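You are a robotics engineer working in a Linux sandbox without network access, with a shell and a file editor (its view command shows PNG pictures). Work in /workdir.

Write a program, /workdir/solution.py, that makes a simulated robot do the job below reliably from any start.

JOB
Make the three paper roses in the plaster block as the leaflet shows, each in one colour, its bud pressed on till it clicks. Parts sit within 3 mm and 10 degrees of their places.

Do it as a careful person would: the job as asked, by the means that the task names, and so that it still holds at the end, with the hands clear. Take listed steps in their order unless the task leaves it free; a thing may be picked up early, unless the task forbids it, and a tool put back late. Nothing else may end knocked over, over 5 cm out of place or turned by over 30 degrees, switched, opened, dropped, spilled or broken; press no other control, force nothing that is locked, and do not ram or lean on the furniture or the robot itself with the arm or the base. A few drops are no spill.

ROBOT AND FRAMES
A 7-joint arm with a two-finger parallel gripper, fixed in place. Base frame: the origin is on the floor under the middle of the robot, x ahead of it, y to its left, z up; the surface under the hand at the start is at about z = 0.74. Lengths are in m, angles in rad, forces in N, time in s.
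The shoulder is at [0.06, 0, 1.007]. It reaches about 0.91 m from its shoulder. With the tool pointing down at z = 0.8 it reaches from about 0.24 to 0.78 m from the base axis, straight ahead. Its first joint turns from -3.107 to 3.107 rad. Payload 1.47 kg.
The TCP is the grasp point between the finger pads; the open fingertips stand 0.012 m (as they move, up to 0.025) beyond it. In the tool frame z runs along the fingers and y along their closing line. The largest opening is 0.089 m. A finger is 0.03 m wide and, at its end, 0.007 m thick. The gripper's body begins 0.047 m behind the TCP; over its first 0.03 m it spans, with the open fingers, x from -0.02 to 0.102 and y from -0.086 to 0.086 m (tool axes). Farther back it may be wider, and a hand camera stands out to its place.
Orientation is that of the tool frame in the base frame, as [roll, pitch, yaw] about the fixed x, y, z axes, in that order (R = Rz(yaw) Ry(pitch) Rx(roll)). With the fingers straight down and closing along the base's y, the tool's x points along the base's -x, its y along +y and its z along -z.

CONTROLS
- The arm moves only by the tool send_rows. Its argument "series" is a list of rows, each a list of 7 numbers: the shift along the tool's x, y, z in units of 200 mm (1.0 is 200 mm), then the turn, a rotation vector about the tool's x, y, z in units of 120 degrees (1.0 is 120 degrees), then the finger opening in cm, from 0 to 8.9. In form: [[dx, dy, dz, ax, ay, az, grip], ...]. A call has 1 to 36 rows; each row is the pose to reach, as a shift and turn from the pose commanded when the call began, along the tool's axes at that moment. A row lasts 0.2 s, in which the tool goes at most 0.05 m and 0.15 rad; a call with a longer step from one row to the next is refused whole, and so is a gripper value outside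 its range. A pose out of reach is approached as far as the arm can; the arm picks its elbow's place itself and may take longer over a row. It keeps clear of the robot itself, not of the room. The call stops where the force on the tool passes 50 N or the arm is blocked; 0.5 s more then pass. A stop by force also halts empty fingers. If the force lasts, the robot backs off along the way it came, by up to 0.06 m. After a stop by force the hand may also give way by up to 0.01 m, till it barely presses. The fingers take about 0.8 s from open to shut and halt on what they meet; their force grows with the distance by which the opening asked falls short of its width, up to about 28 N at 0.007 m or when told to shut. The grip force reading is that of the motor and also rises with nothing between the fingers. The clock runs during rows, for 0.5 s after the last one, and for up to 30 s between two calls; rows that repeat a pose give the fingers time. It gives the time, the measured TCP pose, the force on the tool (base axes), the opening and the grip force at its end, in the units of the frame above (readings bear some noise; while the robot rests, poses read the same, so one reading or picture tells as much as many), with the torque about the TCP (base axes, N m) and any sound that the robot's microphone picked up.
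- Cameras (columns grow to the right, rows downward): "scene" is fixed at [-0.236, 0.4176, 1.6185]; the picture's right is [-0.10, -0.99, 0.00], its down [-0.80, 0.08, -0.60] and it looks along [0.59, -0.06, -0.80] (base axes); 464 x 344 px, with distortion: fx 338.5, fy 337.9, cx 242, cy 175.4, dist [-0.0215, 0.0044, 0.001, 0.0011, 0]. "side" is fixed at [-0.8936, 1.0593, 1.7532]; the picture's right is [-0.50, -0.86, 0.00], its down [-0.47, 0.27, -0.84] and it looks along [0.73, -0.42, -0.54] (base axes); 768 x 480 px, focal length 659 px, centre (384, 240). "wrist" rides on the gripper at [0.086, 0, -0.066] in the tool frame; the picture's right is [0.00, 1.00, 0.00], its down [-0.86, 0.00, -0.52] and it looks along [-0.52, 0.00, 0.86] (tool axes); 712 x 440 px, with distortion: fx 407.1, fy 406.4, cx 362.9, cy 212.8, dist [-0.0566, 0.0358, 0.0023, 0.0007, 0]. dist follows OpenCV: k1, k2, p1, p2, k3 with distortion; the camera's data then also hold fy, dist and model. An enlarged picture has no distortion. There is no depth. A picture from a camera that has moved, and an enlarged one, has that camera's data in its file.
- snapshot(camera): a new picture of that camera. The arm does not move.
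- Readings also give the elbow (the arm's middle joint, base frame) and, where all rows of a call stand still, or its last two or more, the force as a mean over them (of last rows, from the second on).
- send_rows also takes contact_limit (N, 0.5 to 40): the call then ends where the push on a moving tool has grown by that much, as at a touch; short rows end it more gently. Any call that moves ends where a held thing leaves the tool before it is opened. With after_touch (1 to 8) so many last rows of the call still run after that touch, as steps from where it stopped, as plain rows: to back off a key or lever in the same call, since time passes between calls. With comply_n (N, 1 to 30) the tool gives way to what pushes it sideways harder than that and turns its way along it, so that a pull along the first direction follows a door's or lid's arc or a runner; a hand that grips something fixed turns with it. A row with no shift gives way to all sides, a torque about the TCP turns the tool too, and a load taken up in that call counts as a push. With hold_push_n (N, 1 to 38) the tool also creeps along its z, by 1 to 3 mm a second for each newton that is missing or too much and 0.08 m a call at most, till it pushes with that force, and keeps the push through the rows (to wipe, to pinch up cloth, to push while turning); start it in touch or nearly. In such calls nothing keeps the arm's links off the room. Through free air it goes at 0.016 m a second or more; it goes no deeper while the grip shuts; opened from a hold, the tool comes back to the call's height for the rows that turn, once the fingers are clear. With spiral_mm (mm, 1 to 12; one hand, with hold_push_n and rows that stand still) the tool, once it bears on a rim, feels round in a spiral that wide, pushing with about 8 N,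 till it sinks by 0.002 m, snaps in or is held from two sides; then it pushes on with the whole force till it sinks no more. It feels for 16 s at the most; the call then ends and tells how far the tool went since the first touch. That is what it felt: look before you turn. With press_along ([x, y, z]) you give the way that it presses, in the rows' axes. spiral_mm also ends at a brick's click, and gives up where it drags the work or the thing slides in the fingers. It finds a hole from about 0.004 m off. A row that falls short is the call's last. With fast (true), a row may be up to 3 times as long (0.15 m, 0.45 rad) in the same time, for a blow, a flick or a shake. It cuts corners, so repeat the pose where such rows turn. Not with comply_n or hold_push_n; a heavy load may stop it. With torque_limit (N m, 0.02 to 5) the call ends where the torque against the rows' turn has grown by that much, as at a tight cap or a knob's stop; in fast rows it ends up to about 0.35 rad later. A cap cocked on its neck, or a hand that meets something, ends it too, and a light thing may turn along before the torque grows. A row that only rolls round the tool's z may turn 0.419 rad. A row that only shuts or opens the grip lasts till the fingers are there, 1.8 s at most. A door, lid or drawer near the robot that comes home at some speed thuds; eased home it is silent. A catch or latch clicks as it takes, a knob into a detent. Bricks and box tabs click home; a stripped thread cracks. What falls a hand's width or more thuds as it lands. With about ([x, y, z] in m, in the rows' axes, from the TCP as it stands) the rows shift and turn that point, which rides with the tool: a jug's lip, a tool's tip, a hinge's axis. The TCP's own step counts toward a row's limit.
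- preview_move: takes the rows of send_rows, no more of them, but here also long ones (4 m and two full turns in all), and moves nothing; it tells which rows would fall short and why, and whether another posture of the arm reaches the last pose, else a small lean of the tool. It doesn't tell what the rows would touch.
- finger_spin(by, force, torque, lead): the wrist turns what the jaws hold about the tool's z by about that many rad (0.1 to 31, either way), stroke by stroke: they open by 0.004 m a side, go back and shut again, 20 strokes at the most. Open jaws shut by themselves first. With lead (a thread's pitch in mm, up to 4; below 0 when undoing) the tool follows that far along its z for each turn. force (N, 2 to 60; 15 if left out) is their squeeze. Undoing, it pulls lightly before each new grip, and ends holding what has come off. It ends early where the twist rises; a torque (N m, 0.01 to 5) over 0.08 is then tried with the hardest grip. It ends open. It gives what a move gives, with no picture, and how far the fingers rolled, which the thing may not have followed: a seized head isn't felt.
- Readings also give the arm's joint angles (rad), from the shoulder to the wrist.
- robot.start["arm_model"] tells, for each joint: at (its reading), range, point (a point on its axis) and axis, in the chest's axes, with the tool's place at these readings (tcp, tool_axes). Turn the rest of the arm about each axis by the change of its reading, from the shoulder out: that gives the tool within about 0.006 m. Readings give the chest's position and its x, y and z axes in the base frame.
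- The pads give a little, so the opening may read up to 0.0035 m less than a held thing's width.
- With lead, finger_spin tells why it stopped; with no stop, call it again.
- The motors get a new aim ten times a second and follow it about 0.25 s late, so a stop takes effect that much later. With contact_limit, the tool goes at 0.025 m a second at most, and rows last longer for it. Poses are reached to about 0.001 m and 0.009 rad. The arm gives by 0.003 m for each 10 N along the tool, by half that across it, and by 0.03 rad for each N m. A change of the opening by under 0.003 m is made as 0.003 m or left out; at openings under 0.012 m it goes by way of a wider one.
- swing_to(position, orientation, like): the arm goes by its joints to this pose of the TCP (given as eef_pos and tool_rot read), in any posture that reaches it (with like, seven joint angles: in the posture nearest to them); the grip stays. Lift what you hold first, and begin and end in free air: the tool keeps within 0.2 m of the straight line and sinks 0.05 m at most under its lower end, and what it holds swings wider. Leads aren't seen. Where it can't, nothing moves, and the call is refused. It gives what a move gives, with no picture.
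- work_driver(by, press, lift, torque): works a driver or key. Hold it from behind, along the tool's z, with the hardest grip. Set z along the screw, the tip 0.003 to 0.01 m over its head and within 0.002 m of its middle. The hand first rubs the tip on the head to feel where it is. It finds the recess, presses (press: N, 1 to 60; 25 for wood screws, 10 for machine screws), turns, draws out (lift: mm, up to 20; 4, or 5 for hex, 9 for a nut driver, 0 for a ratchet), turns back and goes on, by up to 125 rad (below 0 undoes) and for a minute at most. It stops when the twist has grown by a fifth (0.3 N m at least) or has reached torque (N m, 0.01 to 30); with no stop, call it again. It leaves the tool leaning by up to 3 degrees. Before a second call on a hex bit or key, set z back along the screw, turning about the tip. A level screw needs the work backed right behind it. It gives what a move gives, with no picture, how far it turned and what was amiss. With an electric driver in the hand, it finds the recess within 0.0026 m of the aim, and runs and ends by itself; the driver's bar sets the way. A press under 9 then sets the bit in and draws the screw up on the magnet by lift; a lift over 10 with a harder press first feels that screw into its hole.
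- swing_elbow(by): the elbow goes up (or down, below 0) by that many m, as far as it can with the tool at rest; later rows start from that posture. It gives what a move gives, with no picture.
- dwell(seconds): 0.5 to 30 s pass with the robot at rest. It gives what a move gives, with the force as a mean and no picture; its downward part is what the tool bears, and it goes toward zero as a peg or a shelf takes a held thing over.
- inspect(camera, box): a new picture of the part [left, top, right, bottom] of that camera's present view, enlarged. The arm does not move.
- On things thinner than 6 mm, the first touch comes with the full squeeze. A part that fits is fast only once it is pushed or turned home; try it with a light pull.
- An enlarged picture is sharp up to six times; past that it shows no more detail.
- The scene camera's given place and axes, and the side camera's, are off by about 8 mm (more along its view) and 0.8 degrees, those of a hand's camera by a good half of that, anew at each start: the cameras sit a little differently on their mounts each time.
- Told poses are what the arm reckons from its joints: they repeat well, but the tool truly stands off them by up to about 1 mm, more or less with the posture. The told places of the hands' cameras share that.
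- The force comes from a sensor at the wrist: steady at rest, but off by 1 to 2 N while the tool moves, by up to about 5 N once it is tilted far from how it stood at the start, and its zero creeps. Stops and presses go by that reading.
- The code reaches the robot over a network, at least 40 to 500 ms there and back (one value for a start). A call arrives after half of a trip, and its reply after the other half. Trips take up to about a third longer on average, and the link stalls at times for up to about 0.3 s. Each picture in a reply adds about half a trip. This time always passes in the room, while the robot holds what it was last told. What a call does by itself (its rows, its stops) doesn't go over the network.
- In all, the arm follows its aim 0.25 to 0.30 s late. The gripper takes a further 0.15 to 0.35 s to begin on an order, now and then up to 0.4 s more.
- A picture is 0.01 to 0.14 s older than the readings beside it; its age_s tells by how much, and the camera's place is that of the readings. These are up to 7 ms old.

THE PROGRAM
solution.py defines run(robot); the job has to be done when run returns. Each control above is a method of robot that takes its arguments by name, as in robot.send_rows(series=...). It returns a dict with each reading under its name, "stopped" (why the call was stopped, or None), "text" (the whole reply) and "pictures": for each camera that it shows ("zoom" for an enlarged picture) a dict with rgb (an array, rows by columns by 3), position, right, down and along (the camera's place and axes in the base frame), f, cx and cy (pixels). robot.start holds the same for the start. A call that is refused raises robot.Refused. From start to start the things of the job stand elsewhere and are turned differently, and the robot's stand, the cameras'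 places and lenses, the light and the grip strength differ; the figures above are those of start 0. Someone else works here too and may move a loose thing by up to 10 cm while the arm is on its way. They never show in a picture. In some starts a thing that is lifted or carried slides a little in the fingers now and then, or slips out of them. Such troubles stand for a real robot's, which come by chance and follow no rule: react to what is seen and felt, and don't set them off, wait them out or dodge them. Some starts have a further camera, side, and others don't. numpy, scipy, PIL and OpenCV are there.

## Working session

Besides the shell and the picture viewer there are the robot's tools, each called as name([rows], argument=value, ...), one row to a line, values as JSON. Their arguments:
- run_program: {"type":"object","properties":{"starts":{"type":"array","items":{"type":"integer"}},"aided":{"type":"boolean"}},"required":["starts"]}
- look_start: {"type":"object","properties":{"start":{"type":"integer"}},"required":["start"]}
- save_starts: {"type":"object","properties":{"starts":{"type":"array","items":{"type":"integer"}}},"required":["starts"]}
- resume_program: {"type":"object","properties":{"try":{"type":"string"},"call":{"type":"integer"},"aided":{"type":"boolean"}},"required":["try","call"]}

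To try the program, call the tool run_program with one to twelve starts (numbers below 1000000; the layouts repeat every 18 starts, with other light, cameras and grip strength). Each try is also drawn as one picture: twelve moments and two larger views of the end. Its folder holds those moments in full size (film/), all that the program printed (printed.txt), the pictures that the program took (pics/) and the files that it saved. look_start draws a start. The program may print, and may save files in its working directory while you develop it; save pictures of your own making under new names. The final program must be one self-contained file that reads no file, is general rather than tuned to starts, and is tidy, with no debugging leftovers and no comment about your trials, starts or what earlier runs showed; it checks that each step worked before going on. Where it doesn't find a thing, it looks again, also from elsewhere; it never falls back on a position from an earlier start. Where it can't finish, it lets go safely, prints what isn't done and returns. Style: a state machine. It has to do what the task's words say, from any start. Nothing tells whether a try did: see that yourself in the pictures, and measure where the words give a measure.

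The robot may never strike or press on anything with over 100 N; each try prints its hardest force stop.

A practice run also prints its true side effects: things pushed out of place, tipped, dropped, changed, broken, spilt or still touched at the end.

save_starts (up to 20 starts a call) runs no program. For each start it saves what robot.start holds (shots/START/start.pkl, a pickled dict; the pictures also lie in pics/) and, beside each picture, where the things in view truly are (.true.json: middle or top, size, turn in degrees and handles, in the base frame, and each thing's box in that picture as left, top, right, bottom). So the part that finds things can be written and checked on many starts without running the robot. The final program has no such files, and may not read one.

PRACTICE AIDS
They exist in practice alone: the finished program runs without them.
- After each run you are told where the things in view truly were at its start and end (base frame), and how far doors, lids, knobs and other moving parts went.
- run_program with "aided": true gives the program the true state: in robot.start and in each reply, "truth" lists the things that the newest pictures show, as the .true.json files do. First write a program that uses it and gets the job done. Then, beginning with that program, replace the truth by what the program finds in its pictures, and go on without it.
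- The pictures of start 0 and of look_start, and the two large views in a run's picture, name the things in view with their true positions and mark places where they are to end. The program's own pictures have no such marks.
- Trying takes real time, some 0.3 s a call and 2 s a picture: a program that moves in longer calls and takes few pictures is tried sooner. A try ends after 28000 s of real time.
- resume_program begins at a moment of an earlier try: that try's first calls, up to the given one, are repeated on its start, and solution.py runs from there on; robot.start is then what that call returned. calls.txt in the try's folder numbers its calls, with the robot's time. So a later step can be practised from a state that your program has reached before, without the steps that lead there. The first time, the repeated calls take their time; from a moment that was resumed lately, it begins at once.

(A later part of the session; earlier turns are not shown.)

```bash
cd /workdir && cat src/b_shapes.py src/c_parts.py src/d_fit.py
```

```text
# ---------------------------------------------------------------- shapes of the things

def samples(line, spacing=2.5):
    """Evenly spaced points of a polyline and its direction at each."""
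    line = np.asarray(line, float)
    run = np.r_[0, np.cumsum(np.linalg.norm(np.diff(line, axis=0), axis=1))]
    marks = np.linspace(0, run[-1], 2 * max(1, int(round(run[-1] / spacing))) + 1)
    points = np.column_stack([np.interp(marks, run, line[:, k]) for k in range(3)])
    return points[1::2], unit(points[2::2] - points[:-2:2])


def circle(radius, height, x=0.0, count=24):
    angles = np.linspace(0, 2 * np.pi, count, endpoint=False)
    ring = np.column_stack([np.cos(angles), np.sin(angles), 0 * angles])
    return radius * ring + [x, 0, height], np.cross(Z, ring)


class Shape:
    """A part that is round about its z axis, with further outlines. The origin is its underside."""

    period = 2 * np.pi
    limb_weight = 1.0

    def __init__(self, name, profile, outlines=(), details=()):
        self.name = name
        self.profile = np.array(profile, float)
        self.height = self.profile[-1, 1]
        curves = [*outlines, *details]
        self.points = np.concatenate([np.zeros((0, 3))] + [c[0] for c in curves])
        self.tangents = np.concatenate([np.zeros((0, 3))] + [c[1] for c in curves])
        self.details = [c[0] for c in details]
        self.is_detail = np.arange(len(self.points)) >= sum(len(c[0]) for c in outlines)
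        rows, slopes = samples(np.insert(self.profile, 1, 0, axis=1), 1.5)
        turns = np.array([turn(Z * a) for a in np.linspace(0, 2 * np.pi, 37)])
        self.surface = np.einsum("aij,rj->rai", turns, rows)
        self.normals = np.einsum("aij,rj->rai", turns, np.cross(Y, slopes))
        self.middle = Z * (self.profile[0, 1] + self.height) / 2

    @cached_property
    def skin(self):
        """Points that span the part."""
        surface = self.surface[::2, :-1:3].reshape(-1, 3)
        return np.r_[surface[self.covers(surface)], self.points[::2]]

    @cached_property
    def bodies(self):
        """Points that span the round part and each detail."""
        return [self.skin[np.hypot(*self.skin.T[:2]) < self.profile[:, 0].max() + 1], *self.details]

    @cached_property
    def radius(self):
        return np.linalg.norm(self.skin - self.middle, axis=1).max()

    @property
    def field(self):
        """How far round the part's middle the bench is looked at closely."""
        return max(62.0, self.radius + 30)

    def covers(self, points):
        """Whether the wall is there at these points of the round surface."""
        return np.ones(points.shape[:-1], bool)

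    def wall(self, points):
        """The part's radius at the height and in the direction of these points."""
        return np.interp(points[..., 2], self.profile[:, 1], self.profile[:, 0], left=0, right=0)

    def rays(self, points, eye):
        return points[:, None] + np.arange(1.5, 50, 1.5)[:, None] * unit(eye - points)[:, None]

    def hides(self, points, eye):
        path = self.rays(points, eye)
        return np.any(np.hypot(path[..., 0], path[..., 1]) < self.wall(path) - 0.3, axis=1)

    def limb(self, eye):
        """Where the round surface turns away from the eye, with its normals there."""
        grid = np.concatenate([self.surface, self.normals], axis=-1)
        facing = np.sum((eye - self.surface) * self.normals, axis=-1)
        found = []
        for first, second in ((np.s_[:-1, :-1], np.s_[1:, :-1]), (np.s_[:, :-1], np.s_[:, 1:])):
            a, b = facing[first], facing[second]
            flips = a * b < 0
            share = (a[flips] / (a[flips] - b[flips]))[:, None]
            found.append(grid[first][flips] * (1 - share) + grid[second][flips] * share)
        found = np.concatenate(found)
        found = found[self.covers(found[:, :3])]
        return found[:, :3], unit(found[:, 3:])

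    def edges(self, eye):
        """Edges seen from the eye: points, normals across the line of sight, weights, detail flags."""
        limb, outward = self.limb(eye)
        points = np.r_[self.points, limb]
        normals = np.r_[unit(np.cross(self.tangents, self.points - eye)), outward]
        weights = np.r_[np.ones(len(self.points)), np.full(len(limb), self.limb_weight)]
        detail = np.r_[self.is_detail, np.zeros(len(limb), bool)]
        seen = ~self.hides(points + np.r_[0 * self.points, 0.5 * outward], eye)
        return points[seen], normals[seen], weights[seen], detail[seen]


class Bowl(Shape):
    """Six petals round a hub. One petal's rim is given as (angle in degrees, radius, height)."""

    period = np.pi / 3
    limb_weight = 0.3
    HUB = 5.0

    def __init__(self, name, profile, rim):
        angles, radii, heights = np.array(rim, float).T
        self.rim = angles * DEG, heights
        self.span = radii.max()
        petals = [np.column_stack([radii * np.cos(a), radii * np.sin(a), heights])
                  for a in angles * DEG + self.period * np.arange(6)[:, None]]
        super().__init__(name, profile, [samples(petal, self.span / 12) for petal in petals],
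                         [circle(5.47, self.HUB), circle(2.58, self.HUB, count=16)])

    def covers(self, points):
        angle = wrap(np.arctan2(points[..., 1], points[..., 0]), self.period)
        return points[..., 2] < np.interp(angle, *self.rim)

    def hides(self, points, eye):
        path = self.rays(points, eye)
        radius, height = np.hypot(path[..., 0], path[..., 1]), path[..., 2]
        inside = radius < np.interp(height, self.profile[:, 1], self.profile[:, 0], left=0)
        which, step = np.nonzero(inside[:, 1:] != inside[:, :-1])
        crossing = (path[which, step] + path[which, step + 1]) / 2
        hidden = np.any((radius < 5.3) & (height > 0) & (height < self.HUB - 0.2), axis=1)
        hidden[which[self.covers(crossing - 0.5 * Z)]] = True
        return hidden


class Roll(Shape):
    """A round body that ends in a rolled strip. The strip's top is given every 30 degrees from its outer end."""

    def __init__(self, name, profile, pitch, tops):
        self.outer, self.shoulder = profile[-1]
        self.pitch, self.tops = pitch, (np.arange(len(tops)) * 30 * DEG, tops)
        angles = np.linspace(0, self.tops[0][-1], 41)
        radii = self.outer - pitch * angles / (2 * np.pi)
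        edge = np.column_stack([radii * np.cos(angles), radii * np.sin(angles), np.interp(angles, *self.tops)])
        rim = circle(self.outer, self.shoulder)
        super().__init__(name, [*profile, (self.outer, max(tops))], [circle(*profile[0]), samples(edge, 1.8)],
                         [(rim[0][13:], rim[1][13:]), samples([rim[0][0], edge[0]], 1.0)])
        strip = self.surface[:, 0, 2] > self.shoulder
        self.surface[strip, :, :2] *= 1 - pitch / self.outer * np.linspace(0, 1, 37)[:, None]

    def covers(self, points):
        return points[..., 2] < np.interp(np.arctan2(points[..., 1], points[..., 0]) % (2 * np.pi), *self.tops)

    def wall(self, points):
        turns = np.arctan2(points[..., 1], points[..., 0]) / (2 * np.pi) % 1
        return (super().wall(points) - self.pitch * turns * (points[..., 2] > self.shoulder)) * self.covers(points)


class Slab(Shape):
    """A flat face given by its outlines alone."""

    period = np.pi

    def __init__(self, name, outlines, details=()):
        super().__init__(name, [(0, -1), (0, 0)], outlines, details)

    def covers(self, points):
        return np.zeros(points.shape[:-1], bool)


def leaf(base, tip, across, widths):
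    """Outline of a flat leaf from its half widths along the midrib."""
    midrib = np.linspace(base, tip, len(widths))
    side = np.outer(widths, unit(across))
    return samples(np.r_[midrib[1:] + side[1:], (midrib - side)[-2:0:-1]])


def rectangle(x, y, spacing):
    corners = np.array([(x[0], y[0], 0), (x[1], y[0], 0), (x[1], y[1], 0), (x[0], y[1], 0)], float)
    return [samples([a, b], spacing) for a, b in zip(corners, np.roll(corners, -1, axis=0))]
CALYX = Bowl("calyx", [(5.5, 0), (10, 0.7), (14.6, 2), (19.5, 4.1), (23.7, 7.5), (26.6, 10)],
             [(-28.3, 14.6, 2), (-22.3, 17.2, 3), (-16.8, 19.5, 4.1), (-11.3, 21.8, 5.6), (-5.3, 24, 7.5),
              (0.7, 26.4, 9.8), (6.7, 24, 7.5), (12.7, 21.8, 5.6), (18.2, 19.5, 4.1), (23.7, 17.2, 3),
              (29.7, 14.6, 2)])
LARGE = Bowl("large ring", [(5.5, 0), (12, 1.5), (17.6, 4), (21.3, 7.2), (25.5, 12), (28.7, 18)],
             [(-36.6, 23.7, 10.7), (-30.6, 25.7, 13.6), (-23.6, 27, 15.8), (-16.6, 27.9, 17.1), (-6.6, 28.5, 17.9),
              (3.4, 28.7, 18), (13.4, 28.5, 17.3), (23.4, 27.7, 15.5), (30.4, 26.6, 13.3), (34, 25.8, 11.8)])
MEDIUM = Bowl("medium ring", [(5.5, 0), (10.3, 1.8), (14.9, 5), (17.8, 9), (19.8, 14.5), (22.2, 20)],
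              [(-35, 19, 13.9), (-29, 20, 16.3), (-23, 20.9, 18.1), (-16, 21.5, 19.2), (-7, 22, 20), (2, 22.2, 20),
               (11, 22.2, 19.7), (20, 21.9, 18.6), (27, 21.3, 17.1), (33, 20.6, 15.1)])
SMALL = Bowl("small ring", [(5.5, 0), (7.8, 2), (10.9, 5.5), (12.8, 10), (13.9, 15), (15.2, 20.4)],
             [(-36, 12.9, 15), (-30, 13.5, 17.3), (-23, 14.1, 18.8), (-17, 14.6, 19.8), (-7, 15, 20.4), (3, 15.2, 20.4),
              (13, 15.25, 20), (23, 14.9, 18.7), (29, 14.4, 17.1), (33, 14.2, 15.8)])
BUD = Roll("bud", [(5.42, 0), (7.72, 7), (7.72, 20)], 1.56,
           [25.6, 26.3, 26.1, 24.8, 24.9, 25.8, 26.5, 26.3, 25.3, 24.9, 26.2, 27, 26.8, 26, 25.9])
LEAF = [0, 5.2, 8.4, 9.7, 8.9, 6.7, 3.6, 0]
STEM = Shape("stem", [(2, 0), (3, 2.5), (3, 97.5), (6.5, 105.5), (6.5, 108), (2, 108.1), (2, 135.5), (0.9, 139)],
             [circle(6.5, 108), circle(2, 0, count=12), circle(0.9, 139, count=8)],
             [leaf((0.5, 0, 45.8), (29.9, 0, 63.9), (-0.23, 1, 0.39), LEAF),
              leaf((-0.5, 0, 55.8), (-29.9, 0, 73.9), (0.23, -1, 0.39), LEAF)])
SPIKE = Shape("spike", [(2, 112), (2, 135.5), (0.9, 139)], [circle(0.9, 139, count=8)])
COLLAR = 108.0
HOLES = np.array([-80.0, 0.0, 80.0])
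BLOCK_SIZE = np.array([236.0, 58.0, 50.0])
BLOCK = Slab("block", rectangle((-118, 118), (-29, 29), 5), [circle(3.5, 0, x, 16) for x in HOLES])
LEAFLET_SIZE = np.array([420.0, 335.0])
LEAFLET_SLOPE = 60 * DEG
LEAFLET = Slab("leaflet", rectangle((-210, 210), (0, 335), 10))
MAT_THICKNESS = 6.0
# ---------------------------------------------------------------- fitting shapes to pictures

Fit = namedtuple("Fit", "pose support detail count")
Prior = namedtuple("Prior", "pose axes spread")
COARSE, FINE = (6, 5, 4, 3, 2), (2, 1.5, 1, 0.8, 0.6)
CLOSE, WIDE = (3, 2.5, *FINE), (4, 3, 2.5, *FINE)


def find_edges(view, points, normals, reach, colour):
    """How far along each normal (mm) the picture shows an edge, how clearly, and where it can be seen."""
    if not len(points):
        return np.zeros(0), np.zeros(0), np.zeros(0, bool)
    pixels = view.project(points)
    across = view.project(points + normals) - pixels
    scale = np.maximum(np.linalg.norm(across, axis=1), 1e-3)
    across = across / scale[:, None]
    step = max(1.0, reach * np.median(scale) / 8)
    count = max(2, int(np.ceil(reach * np.median(scale) / step))) + 2
    ticks = step * np.arange(-count, count + 1)
    line = pixels[:, None] + ticks[:, None] * across[:, None]
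    aside = 1.5 * step * (across[:, ::-1] * [1, -1])[:, None]
    values = sum(cv2.remap(view.smooth, np.float32(line + k * aside), None, cv2.INTER_LINEAR,
                           borderMode=cv2.BORDER_REPLICATE) for k in (-1, 0, 1)) / 3
    change = values[:, 2:] - values[:, :-2]
    slope = np.linalg.norm(change, axis=2)
    before, here, after = slope[:, :-2], slope[:, 1:-1], slope[:, 2:]
    contrast = np.linalg.norm(change[:, 1:-1] / (values[:, 2:-2] + 25), axis=2)
    clarity = (here >= before) & (here >= after) & (contrast > 0.015) & (here > 2.5 * view.grain)
    clarity = clarity * contrast / (contrast + 0.05)
    if colour is not None:
        clarity = clarity * np.where(view.sample(view.near(colour), line[:, 2:-2]), 1, 0.2)
    clarity = clarity * ~view.sample(view.covered, line[:, 2:-2], True)
    pick = np.arange(len(points)), np.argmax(clarity * np.exp(-0.5 * (ticks[2:-2] / ticks[-3]) ** 2), axis=1)
    bend = np.minimum(before - 2 * here + after, -1e-6)[pick]
    offset = ticks[2:-2][pick[1]] + step * np.clip(0.5 * (before - after)[pick] / bend, -0.5, 0.5)
    return offset / scale, clarity[pick], ~view.sample(view.covered, pixels, True)


def fit(shape, colour, views, pose, reaches=FINE, prior=None, squeezed=False, screens=()):
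    """Moves a shape till its edges lie on those of the pictures.

    Each view's camera may be a little off its told place. A squeezed part may be narrower along the
    fingers' closing line. Screens are other parts that may hide it. The result tells
    which share of all edges and of the details was found in place.
    """
    colour = None if shape is STEM else colour
    prior = prior or Prior(pose, np.eye(3), [15, 15, 15, 0.5, 0.5, 0.5])
    closing, extras = views[0].tool.R[:, 1], np.zeros(1 + 3 * len(views))
    pull = np.eye(6 + len(extras))
    pull[:3, :3] = pull[3:6, 3:6] = prior.axes.T
    pull /= np.r_[prior.spread, 0.04 if squeezed else 1e-6, [0.3 if len(views) > 1 else 1e-6] * 3 * len(views)][:, None]
    for reach in reaches:
        centre, data = pose(shape.middle), []
        for k, view in enumerate(views):
            eye = view.camera.p
            points, normals, weights, detail = shape.edges(pose.local(eye))
            points, normals = pose(points), normals @ pose.R.T
            arms = points - centre
            points += extras[0] * np.outer(arms @ closing, closing) + extras[1 + 3 * k:4 + 3 * k]
            offsets, clarity, seen = find_edges(view, points, normals, reach, colour)
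            for screen in screens:
                seen &= ~screen.shape.hides(screen.pose.local(points), screen.pose.local(eye))
            data.append(np.column_stack([offsets, clarity, weights, detail, normals, np.cross(arms, normals),
                                         (arms @ closing) * (normals @ closing),
                                         np.kron(np.eye(len(views))[k], normals)])[seen])
        data = np.concatenate(data)
        (offsets, clarity, weights, detail), J = data[:, :4].T, data[:, 4:]
        away = np.r_[centre - prior.pose(shape.middle), turn_vector(pose.R @ prior.pose.R.T), extras]
        step = 0 * away
        for tolerance in reach * np.array([0.6, 0.4, 0.3]):
            trust = weights * clarity / (1 + ((offsets - J @ step) / tolerance) ** 2) / (0.1 + 0.4 * reach) ** 2
            step = np.linalg.solve(J.T * trust @ J + pull.T @ pull, J.T * trust @ offsets - pull.T @ pull @ away)
        R = turn(step[3:6]) @ pose.R
        pose, extras = Pose(centre + step[:3] - R @ shape.middle, R), extras + step[6:]
    tolerance = max(0.15, 0.55 / views[0].scale(centre)) + 0.2 * reach
    hits = weights * np.minimum(2.5 * clarity, 1) * np.exp(-0.5 * ((offsets - J @ step) / tolerance) ** 2)
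    return Fit(pose, hits.sum() / (weights.sum() + 3), hits @ detail / (detail.sum() + 3), len(hits))


def colour_share(shape, colour, views, pose):
    """The share of a part's outline area that shows its colour, in the view where it is least."""
    points = pose(shape.middle + 0.8 * (shape.skin - shape.middle))
    classes = [view.sample(view.classes, view.project(points)) for view in views]
    return min(np.sum(c == colour) / (np.sum(c != HIDDEN) + 3) for c in classes)


def merit(result):
    return result.support + 0.3 * result.detail


def seek(shape, colour, views, pose, spread, screens=()):
    """Best fit of a part that keeps about its attitude, from places up to 6 mm round a pose."""
    asides = [radius * heading(side) for radius in (3, 6) for side in np.arange(0, 2 * np.pi, 3 / radius)]
    fits = []
    for aside, reaches in [(0 * Z, FINE), (0 * Z, WIDE)] + [(aside, FINE) for aside in asides]:
        start = pose.shifted(aside)
        fits.append(fit(shape, colour, views, start, reaches, Prior(start, np.eye(3), spread), screens=screens))
        if fits[-1].support > 0.8:
            break
    return max(fits, key=merit)


def recognise(shape, colour, views, middle):
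    """Best fit of a loose ring or bud near a point, tried from many attitudes, the likely ones first."""
    def start(R):
        return Pose(middle - R @ shape.middle, R)

    if isinstance(shape, Bowl):
        groups = [[(0, 1), (25, 6), (180, 1)], [(50, 10), (75, 12), (100, 12)], [(125, 10), (155, 6)]]
        spins = np.array([0, 20, -20]) * DEG
    else:
        groups = [[(90, 18)], [(0, 1), (65, 12), (115, 12), (180, 1)], [(35, 8), (145, 8)]]
        spins = np.arange(0, 360, 20) * DEG
    fits = []
    for group in groups:
        attitudes = [turn(heading(side) * tilt * DEG) for tilt, count in group
                     for side in np.arange(count) * 2 * np.pi / count]
        rough = sorted((fit(shape, colour, views, start(R), COARSE) for R in attitudes), key=merit)[-5:]
        fits += [fit(shape, colour, views, r.pose * Pose(0 * Z, turn(Z * spin)), CLOSE)
                 for r in rough for spin in spins]
        if max(fits, key=merit).support > 0.75:
            break
    return max(fits, key=merit)


def recognise_standing(views, foot):
    """Best fit of a stem that stands about upright on or beside a point."""
    def attempt(pose, reaches):
        return fit(STEM, None, views, pose, reaches, Prior(pose, np.eye(3), [4, 4, 2, 0.02, 0.02, 0.5]))

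    fits = []
    for aside in [0 * Z] + [7 * heading(side * DEG) for side in range(0, 360, 60)]:
        rough = [attempt(Pose(foot + aside, turn(Z * spin)), COARSE) for spin in np.arange(0, 360, 30) * DEG]
        fits += [attempt(r.pose, FINE) for r in sorted(rough, key=merit)[-3:]]
        if max(fits, key=merit).detail > 0.75:
            break
    return max(fits, key=merit)


def recognise_lying(views, middle, side):
    """Best fit of a stem whose green length lies about level through a point, along a heading."""
    fits = []
    for slopes, spins in (((0,), (0, 180)), ((0, 15, -15, 30, -30), range(0, 360, 30))):
        attitudes = [turn(Z * (side + end)) @ turn(Y * (90 + slope) * DEG) @ turn(Z * (90 + spin) * DEG)
                     for end in (0, np.pi) for slope in slopes for spin in spins]
        rough = [fit(STEM, None, views, Pose(middle - R @ Z * COLLAR / 2, R), COARSE) for R in attitudes]
        fits += [fit(STEM, None, views, r.pose, WIDE) for r in sorted(rough, key=merit)[-4:]]
        if max(fits, key=merit).support > 0.7:
            break
    return max(fits, key=merit)


def recognise_held(shape, view, pose, opening):
    """Best fit of a part in the fingers. Unless it is plainly as before, it is sought slid and swivelled."""
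    def attempt(start, reaches):
        prior = Prior(start, view.tool.R, [2, 0.7, 1.5, 0.03 if shape is STEM else 0.1, 0.08, 0.06])
        return fit(shape, None, [view], start, reaches, prior, isinstance(shape, Bowl))

    def likelihood(result):
        return merit(result) - 0.15 * np.linalg.norm(result.pose.axis - pose.axis)

    best = attempt(pose, WIDE)
    if best.support > 0.76:
        return best
    pads = view.tool * Pose((finger_reach(opening) - 6) * Z)
    swivel = 5 / np.linalg.norm(pose(shape.skin) - pads.p, axis=1).max()
    rolls = (-1, 0, 1) if isinstance(shape, Bowl) else (0,)
    starts = [pads * Pose([x, 0, z], turn(swivel * np.array([roll, pitch, 0]))) * pads.inverse() * pose
              for x, z, roll, pitch in itertools.product((-6, 0, 6), (-5, 0, 5), rolls, range(-4, 5))]
    rough = sorted((attempt(start, COARSE[1:]) for start in starts), key=likelihood)[-4:] + [best]
    spins = {BUD: range(-60, 61, 15), STEM: (-15, 0, 15)}.get(shape, (-8, 0, 8))
    fits = [attempt(r.pose * Pose(0 * Z, turn(Z * spin * DEG)), CLOSE) for r in rough for spin in spins]
    return max(fits + [best], key=likelihood)
```

```bash
cd /workdir && cat src/e_survey.py src/f_bench.py
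```

```text
# ---------------------------------------------------------------- finding things on the bench

class Mosaic:
    """Colour classes of several views, laid on level planes of a grid."""

    def __init__(self, views, low, high, cell):
        self.views, self.low, self.cell = views, np.array(low, float), cell
        self.shape = tuple(np.int32((np.array(high) - low) / cell))

    def place(self, index):
        return self.low + self.cell * np.array(index)

    def places(self):
        return self.place(np.moveaxis(np.indices(self.shape), 0, -1))

    def layers(self, height):
        """What each view shows at the cells of a plane."""
        corners = np.float32(list(itertools.product(*[(0, 20)] * 2)))
        for view in self.views:
            middle = (view.on_plane(view.centre, height)[:2] - self.low) / self.cell
            cells = np.float32(corners + np.rint(middle))
            pixels = view.project(np.column_stack([self.place(cells), np.full(4, height)]))
            warp = cv2.getPerspectiveTransform(cells[:, ::-1].copy(), np.float32(pixels))
            yield cv2.warpPerspective(view.classes, warp, self.shape[::-1],
                                      flags=cv2.INTER_NEAREST | cv2.WARP_INVERSE_MAP)

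    def shares(self, height):
        """For each class, the share of the views that show it at each cell of a plane."""
        counts = np.zeros((8, *self.shape), np.float32)
        for layer in self.layers(height):
            counts += layer == np.arange(8)[:, None, None]
        counts[HIDDEN] = 0
        return counts / np.maximum(counts.sum(axis=0), min(2, len(self.views)))

    def match(self, image, template, radius, angles):
        """Best place and turn of a template, a function of its own coordinates, and its score."""
        ticks = self.cell * np.arange(-int(radius / self.cell), int(radius / self.cell) + 1)
        x, y = np.meshgrid(ticks, ticks, indexing="ij")
        best = -np.inf, None, None
        for angle in angles:
            kernel = template(x * np.cos(angle) + y * np.sin(angle), y * np.cos(angle) - x * np.sin(angle))
            score = cv2.filter2D(image, -1, np.float32(kernel), borderType=cv2.BORDER_CONSTANT)
            peak = np.unravel_index(score.argmax(), score.shape)
            if score[peak] > best[0]:
                best = score[peak], self.place(peak), angle
        return best


def bench_mosaic(views, cell):
    return Mosaic(views, (-300, -900), (1100, 1000), cell)


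def local_mosaic(views, centre, reach, cell):
    return Mosaic(views, centre[:2] - reach, centre[:2] + reach, cell)


def disc(radius):
    return cv2.getStructuringElement(cv2.MORPH_ELLIPSE, [2 * int(radius) + 1] * 2)


def find_block(views, top):
    """Rough pose of the block's top face: a pale bar with nothing pale round it."""
    def bar(u, v):
        inner, outer = (abs(u) < 116) & (abs(v) < 27), (abs(u) < 140) & (abs(v) < 52)
        band = outer & ~((abs(u) < 124) & (abs(v) < 35))
        return inner / inner.sum() - band / band.sum()

    mosaic = bench_mosaic(views, 4.0)
    score, place, angle = mosaic.match(mosaic.shares(top)[CREAM], bar, 150, np.arange(0, 180, 4) * DEG)
    return Pose([*place, top], turn(Z * angle)) if score > 0.55 else None


def find_leaflet(views, block, table):
    """Pose of the leaflet's lower edge: a printed card near the block with bare table round its foot."""
    def card(u, v):
        inner = (abs(u) < 205) & (v > 4) & (v < 60)
        front = (abs(u) < 205) & (v < -4) & (v > -30)
        sides = (abs(u) > 225) & (abs(u) < 260) & (v > -30) & (v < 40)
        return inner / inner.sum() - 0.5 * front / front.sum() - 0.5 * sides / sides.sum()

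    mosaic = local_mosaic(views, block.p, 600, 6.0)
    shares = mosaic.shares(table + 4)
    paper = shares[[CREAM, PINK, RED]].sum(axis=0) - shares[[WOOD, MAT]].sum(axis=0)
    angles = np.arctan2(block.p[1], block.p[0]) + np.arange(-160, -20, 3) * DEG
    score, place, angle = mosaic.match(paper, card, 270, angles)
    if score < 1.35:
        return None
    rough = Pose([*place, table + 4], turn(Z * angle) @ turn(X * LEAFLET_SLOPE))
    prior = Prior(rough, turn(Z * angle), [10, 10, 1, 0.01, 0.01, 0.1])
    return fit(LEAFLET, CREAM, facing_views(views, rough.p, 4), rough, (15, 12, 8, 6, 4, 3), prior).pose


def facing_views(views, point, count):
    """The views that have a point nearest to their middle."""
    return sorted(views, key=lambda view: np.linalg.norm(view.project(point) - view.centre))[:count]


Spot = namedtuple("Spot", "colour middle radius standing")


def find_standing_stems(mosaic, table):
    """Fits of a stem where an upright line is green all along."""
    heights = table + np.array([36, 50, 80, 92, 104, 112])
    score = cv2.GaussianBlur(sum(mosaic.shares(z)[GREEN] for z in heights) / len(heights), (0, 0), 1.4 / mosaic.cell)
    places, fits = mosaic.places(), []
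    while score.max() > 0.55:
        gaps = np.linalg.norm(places - places[np.unravel_index(score.argmax(), score.shape)], axis=2)
        weights = np.where(gaps < 36, np.maximum(score - 0.8 * score.max(), 0), 0)
        foot = np.r_[np.tensordot(weights, places) / weights.sum(), table + MAT_THICKNESS]
        score[gaps < 36] = 0
        fits.append(recognise_standing(facing_views(mosaic.views, foot + STEM.middle, 3), foot))
    return [found for found in fits if found.detail > 0.6]


def find_green_line(mosaic, table):
    """Score, middle and heading of the thin green line that is most like a lying stem."""
    def shaft(u, v):
        weights = (abs(u) < COLLAR / 2) * np.select([abs(v) < 3, abs(v) < 12], [1.0, -0.15])
        return weights / np.sum(weights > 0)

    green = np.max([mosaic.shares(table + z)[GREEN] for z in (6, 14, 22)], axis=0)
    score, place, angle = mosaic.match(green, shaft, 58, np.arange(0, 180, 2) * DEG)
    return score, np.r_[place, table + 14], angle


def find_spots(mosaic, table):
    """Small patches of the parts' colours, each with the radius of the largest circle that it holds."""
    height, cell = table + 18, mosaic.cell
    shares, spots = mosaic.shares(height), []
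    for colour in (GREEN, RED, CREAM, PINK):
        mask = cv2.morphologyEx(np.uint8(shares[colour] > 0.55), cv2.MORPH_OPEN, disc(2.5 / cell))
        mask = cv2.morphologyEx(mask, cv2.MORPH_CLOSE, disc(5 / cell))
        _, labels, stats, _ = cv2.connectedComponentsWithStats(mask)
        mask[stats[labels, cv2.CC_STAT_AREA] * cell ** 2 > 8000] = 0
        depth = cv2.distanceTransform(mask, cv2.DIST_L2, 5) * cell
        room = cv2.GaussianBlur(depth, (0, 0), 3 / cell)
        while room.max() > 3.5:
            peak = np.unravel_index(room.argmax(), room.shape)
            spots.append(Spot(colour, np.r_[mosaic.place(peak), height], max(float(depth[peak]), 3.0), False))
            cv2.circle(room, [int(v) for v in peak[::-1]], int((1.2 * depth[peak] + 6) / cell), 0, -1)
    return spots


def find_hole(view, guess, reach):
    """Pixel of the dark spot on the pale block within so many mm of a guessed point, or None."""
    scale, pixel = view.scale(guess), view.project(guess)
    half = int((reach + 8) * scale)
    if not view.contains(pixel, half):
        return None
    corner = np.int32(pixel) - half
    window = np.s_[corner[1]:corner[1] + 2 * half + 1, corner[0]:corner[0] + 2 * half + 1]
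    grey = view.smooth[window].mean(axis=2)
    ground = cv2.morphologyEx(grey, cv2.MORPH_CLOSE, np.ones([int(5 * scale) * 2 + 1] * 2))
    darkness = np.clip((0.9 - grey / np.maximum(ground, 1)) / 0.35, 0, 1)
    count, labels, stats, middles = cv2.connectedComponentsWithStats(np.uint8(darkness > 0.1))
    for k in sorted(range(1, count), key=lambda k: np.linalg.norm(middles[k] - half)):
        spot = cv2.dilate(np.uint8(labels == k), np.ones((3, 3))) > 0
        around = (cv2.dilate(np.uint8(spot), np.ones([int(3 * scale) * 2 + 1] * 2)) > 0) & ~spot
        if (15 < darkness[spot].sum() / scale ** 2 < 70 and max(stats[k, 2:4]) < 11 * scale + 3
                and np.mean(view.classes[window][around] == CREAM) > 0.85):
            moments = cv2.moments(darkness * spot)
            return corner + np.array([moments["m10"], moments["m01"]]) / moments["m00"]
    return None


def calibrate(eye, views, block):
    """Sets the camera's mount from the block's holes; gives the block's pose, or None if too few agree."""
    def unpack(x):
        return (Pose(CAMERA.p + x[:3], turn(x[3:6]) @ CAMERA.R),
                Pose(block.p + x[6:9], turn(Z * x[9]) @ block.R))

    def misses(x):
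        mount, top = unpack(x)
        errors = [view.project(top(hole * X), view.tool * mount) - pixel for view, hole, pixel in spots]
        return np.r_[np.ravel(errors) / 0.5, x / [6, 6, 6, 0.012, 0.012, 0.012, 20, 20, 4, 0.2]]

    x, top = np.zeros(10), block
    for reach in (16, 6):
        spots = [(view, hole, find_hole(view, top(hole * X), reach)) for view in views for hole in HOLES]
        spots = [spot for spot in spots if spot[2] is not None]
        if len(spots) < 10:
            return None
        x = least_squares(misses, x, loss="soft_l1", x_scale=[1, 1, 1, .002, .002, .002, 1, 1, 1, .01]).x
        eye.mount, top = unpack(x)
    return top if np.median(abs(misses(x)[:-10])) < 1.5 else None
# ---------------------------------------------------------------- what is known of the bench

Part = namedtuple("Part", "shape colour pose")


def balls(points, radius):
    points = np.reshape(points, (-1, 3))
    return np.column_stack([points, np.broadcast_to(radius, len(points))])


def lattice(spacing, *spans):
    ticks = [np.linspace(low, high, int(np.ceil((high - low) / spacing)) + 1) for low, high in spans]
    return np.array(list(itertools.product(*ticks)))


ROBOT_BODY = np.r_[balls(lattice(35, (-125, -125), (180, 180), (740, 1500)), 35),
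                   balls(lattice(35, (60, 60), (0, 0), (740, 1010)), 70)]


class Bench:
    """The places of the things, and the room that they leave for the hand. Obstacles are balls."""

    def __init__(self, block):
        self.block = block
        self.table = block.p[2] - BLOCK_SIZE[2]
        self.leaflet = None
        self.spots = []
        self.roses = [[], [], []]
        self.mosaic, self.mats, self.free = None, None, None

    def update(self, views):
        """Maps the mats and the loose parts anew."""
        self.leaflet = find_leaflet(views, self.block, self.table) or self.leaflet
        self.blank(views)
        self.mosaic = bench_mosaic(views, 2.0)
        mat = np.uint8(self.mosaic.shares(self.table + MAT_THICKNESS)[MAT] > 0.7)
        self.free = cv2.morphologyEx(mat, cv2.MORPH_OPEN, disc(3))
        count, labels, stats, _ = cv2.connectedComponentsWithStats(self.free)
        self.mats = np.zeros_like(mat)
        for k in range(1, count):
            frame = cv2.minAreaRect(cv2.findNonZero(np.uint8(labels == k)))
            if stats[k, cv2.CC_STAT_AREA] > max(0.6 * np.prod(frame[1]), 8000):
                cv2.fillConvexPoly(self.mats, np.int32(np.rint(cv2.boxPoints(frame))), 1)
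        self.mats = 2 * (cv2.distanceTransform(self.mats, cv2.DIST_L2, 5)
                         - cv2.distanceTransform(1 - self.mats, cv2.DIST_L2, 5))
        stems = [found.pose for found in find_standing_stems(self.mosaic, self.table)]
        for view in views:
            view.hide([stem.p + lattice(70, (-25, 25), (-25, 25), (45, 75)) for stem in stems], GREEN)
        self.spots = [Spot(GREEN, stem(STEM.middle), 30.0, True) for stem in stems]
        self.spots += find_spots(self.mosaic, self.table)
        score, middle, _ = find_green_line(self.mosaic, self.table)
        if score > 0.5:
            self.spots.append(Spot(GREEN, middle, 6.0, False))

    def forget(self, spot, points):
        """Drops a spot, and those of its colour that lie on a part given by its points."""
        self.spots = [other for other in self.spots if other is not spot and not (
            other.colour == spot.colour and cdist([other.middle[:2]], points[:, :2]).min() < 6)]

    def blank(self, views):
        """Takes the block, the roses and the leaflet out of the views' colour classes."""
        bodies = [self.block(lattice(300, (-121, 121), (-32, 32), (-50, 2)))]
        bodies += [part.pose(1.1 * (part.shape.skin - part.shape.middle) + part.shape.middle)
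                   for rose in self.roses for part in rose]
        if self.leaflet:
            bodies.append(self.leaflet(lattice(500, (-214, 214), (-4, 345), (0, 0))))
            bodies.append(self.leaflet.p + lattice(500, (-214, 214), (0, 190), (0, 0))
                          @ (self.leaflet.R @ turn(-X * LEAFLET_SLOPE)).T)
        for view in views:
            view.hide(bodies)

    def on_mat(self, points):
        """How far points lie within the edge of a mat; below 0 outside."""
        index = np.rint((np.asarray(points)[..., :2] - self.mosaic.low) / self.mosaic.cell)
        index = np.clip(index, 0, np.array(self.mosaic.shape) - 1).astype(int)
        return self.mats[index[..., 0], index[..., 1]]

    def floor(self, points):
        return self.table + MAT_THICKNESS * (self.on_mat(points) > -2)

    def free_places(self, shoulder, radius):
        """A few places on the mats with room for a part, within easy reach."""
        cells = self.mosaic.places()
        room = cv2.distanceTransform(self.free, cv2.DIST_L2, 5) * self.mosaic.cell
        for spot in self.spots:
            room = np.minimum(room, np.linalg.norm(cells - spot.middle[:2], axis=2) - spot.radius)
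        reach = np.linalg.norm(cells - shoulder[:2], axis=2)
        score = np.where(room > radius + 8, np.minimum(room, radius + 35) - 0.15 * abs(reach - 520), -np.inf)
        places = []
        while len(places) < 5 and score.max() > -np.inf:
            place = cells[np.unravel_index(score.argmax(), score.shape)]
            places.append(np.r_[place, self.table + MAT_THICKNESS])
            score[np.linalg.norm(cells - place, axis=2) < 60] = -np.inf
        return places

    def follow_block(self, views):
        """Takes the block, with its roses, to another place if the views show it better there."""
        def refine(pose):
            prior = Prior(pose, np.eye(3), [8, 8, 0.1, 1e-4, 1e-4, 0.1])
            return fit(BLOCK, None, facing_views(views, pose.p, 4), pose, (*COARSE, 1.5), prior)

        rough = find_block(views, self.block.p[2])
        if rough:
            change = wrap(rough.spin - self.block.spin, np.pi)
            here, there = refine(self.block), refine(Pose(rough.p, turn(Z * change) @ self.block.R))
            best = max(here, there, key=merit).pose
            if best.distance(self.block) + 80 * best.angle(self.block) > 2.5:
                self.move_block(best)

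    def move_block(self, block):
        change = block * self.block.inverse()
        self.roses = [[part._replace(pose=change * part.pose) for part in rose] for rose in self.roses]
        self.block = block

    def obstacles(self, without=None):
        """All that is known to stand on the table, but for one part and the low things round it."""
        shell = lattice(9, (-113, 113), (-24, 24), (-45, -5))
        shell = shell[(abs(shell[:, 0]) > 112) | (abs(shell[:, 1]) > 23) | (shell[:, 2] > -6)]
        found = [ROBOT_BODY, balls(self.block(shell), 10)]
        if self.leaflet:
            found.append(balls(self.leaflet(lattice(14, (-210, 210), (0, 335), (0, 0))), 13))
        found += [balls(part.pose(part.shape.skin), 0.3) for rose in self.roses for part in rose]
        for spot in self.spots:
            gap = np.inf if without is None else np.linalg.norm((spot.middle - without.pose(without.shape.middle))[:2])
            if spot.standing and gap > 15:
                found.append(balls(spot.middle + np.outer([-55, -10, 25, 45, 63], Z), [16, 36, 12, 12, 12]))
            elif not spot.standing and gap > (without.shape.field if without else 0) and self.on_mat(spot.middle) > -200:
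                found.append(balls(spot.middle - 4 * Z, max(spot.radius, 11) + 6))
        return np.concatenate(found)

    def clutter(self, views, part, loose):
        """Pegs, sockets and, if asked, the loose parts that close views show round a part, as short posts."""
        middle = part.pose(part.shape.middle)
        mosaic = local_mosaic(views, middle, part.shape.field + 4, 1.5)
        cells = np.dstack([mosaic.places(), np.full(mosaic.shape, self.table + 18)])
        foreign, bare = np.zeros((2, *mosaic.shape), bool)
        for view in views:
            pixels = view.project(cells)
            own = np.uint8(view.outline_mask(part.pose(body) for body in part.shape.bodies))
            own = cv2.dilate(own, disc(1.7 * view.scale(middle)))
            classes = np.where(view.sample(own, pixels), HIDDEN, view.sample(view.classes, pixels))
            wood = self.on_mat(view.on_plane(pixels, self.table + MAT_THICKNESS)) > 7
            thing = (classes >= GREEN) & loose | (classes == WOOD) & wood
            foreign |= thing
            bare |= ~thing & (classes != HIDDEN)
        posts = cv2.morphologyEx(np.uint8(foreign & ~bare), cv2.MORPH_OPEN, np.ones((3, 3))) > 0
        return balls([cells[::2, ::2][posts[::2, ::2]] + Z * z for z in (-8, 0, 7)], 3)

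    def gaps(self, obstacles, tool, opening, load=None):
        """The gaps from the hand, with its load (points in the tool frame), to the floor and to the things."""
        boxes = np.r_[finger_boxes(opening), BODY_BOXES]
        ends = tool(corners(boxes).reshape(-1, 3))
        if load is not None:
            boxes = np.r_[boxes, [np.column_stack([load.min(axis=0), load.max(axis=0)])]]
            ends = np.r_[ends, tool(load)]
        points = tool.local(obstacles[:, :3])
        near = cv2.inRange(points[:, None], boxes[..., 0].min(axis=0) - 60, boxes[..., 1].max(axis=0) + 60)[:, 0] > 0
        gaps = box_distance(points[near], boxes) - obstacles[near, 3]
        return np.min(ends[:, 2] - self.floor(ends)), np.min(gaps, initial=45.0)

    def clearance(self, obstacles, tool, opening, load=None):
        return min(self.gaps(obstacles, tool, opening, load))

    def settled(self, shape, pose):
        """A pose lifted as far as it would sink into the floor."""
        skin = pose(shape.skin)
        floor = self.table + MAT_THICKNESS * (self.on_mat(skin) > 4)
        return pose.shifted(max(0.0, np.max(floor - skin[:, 2])) * Z)
```

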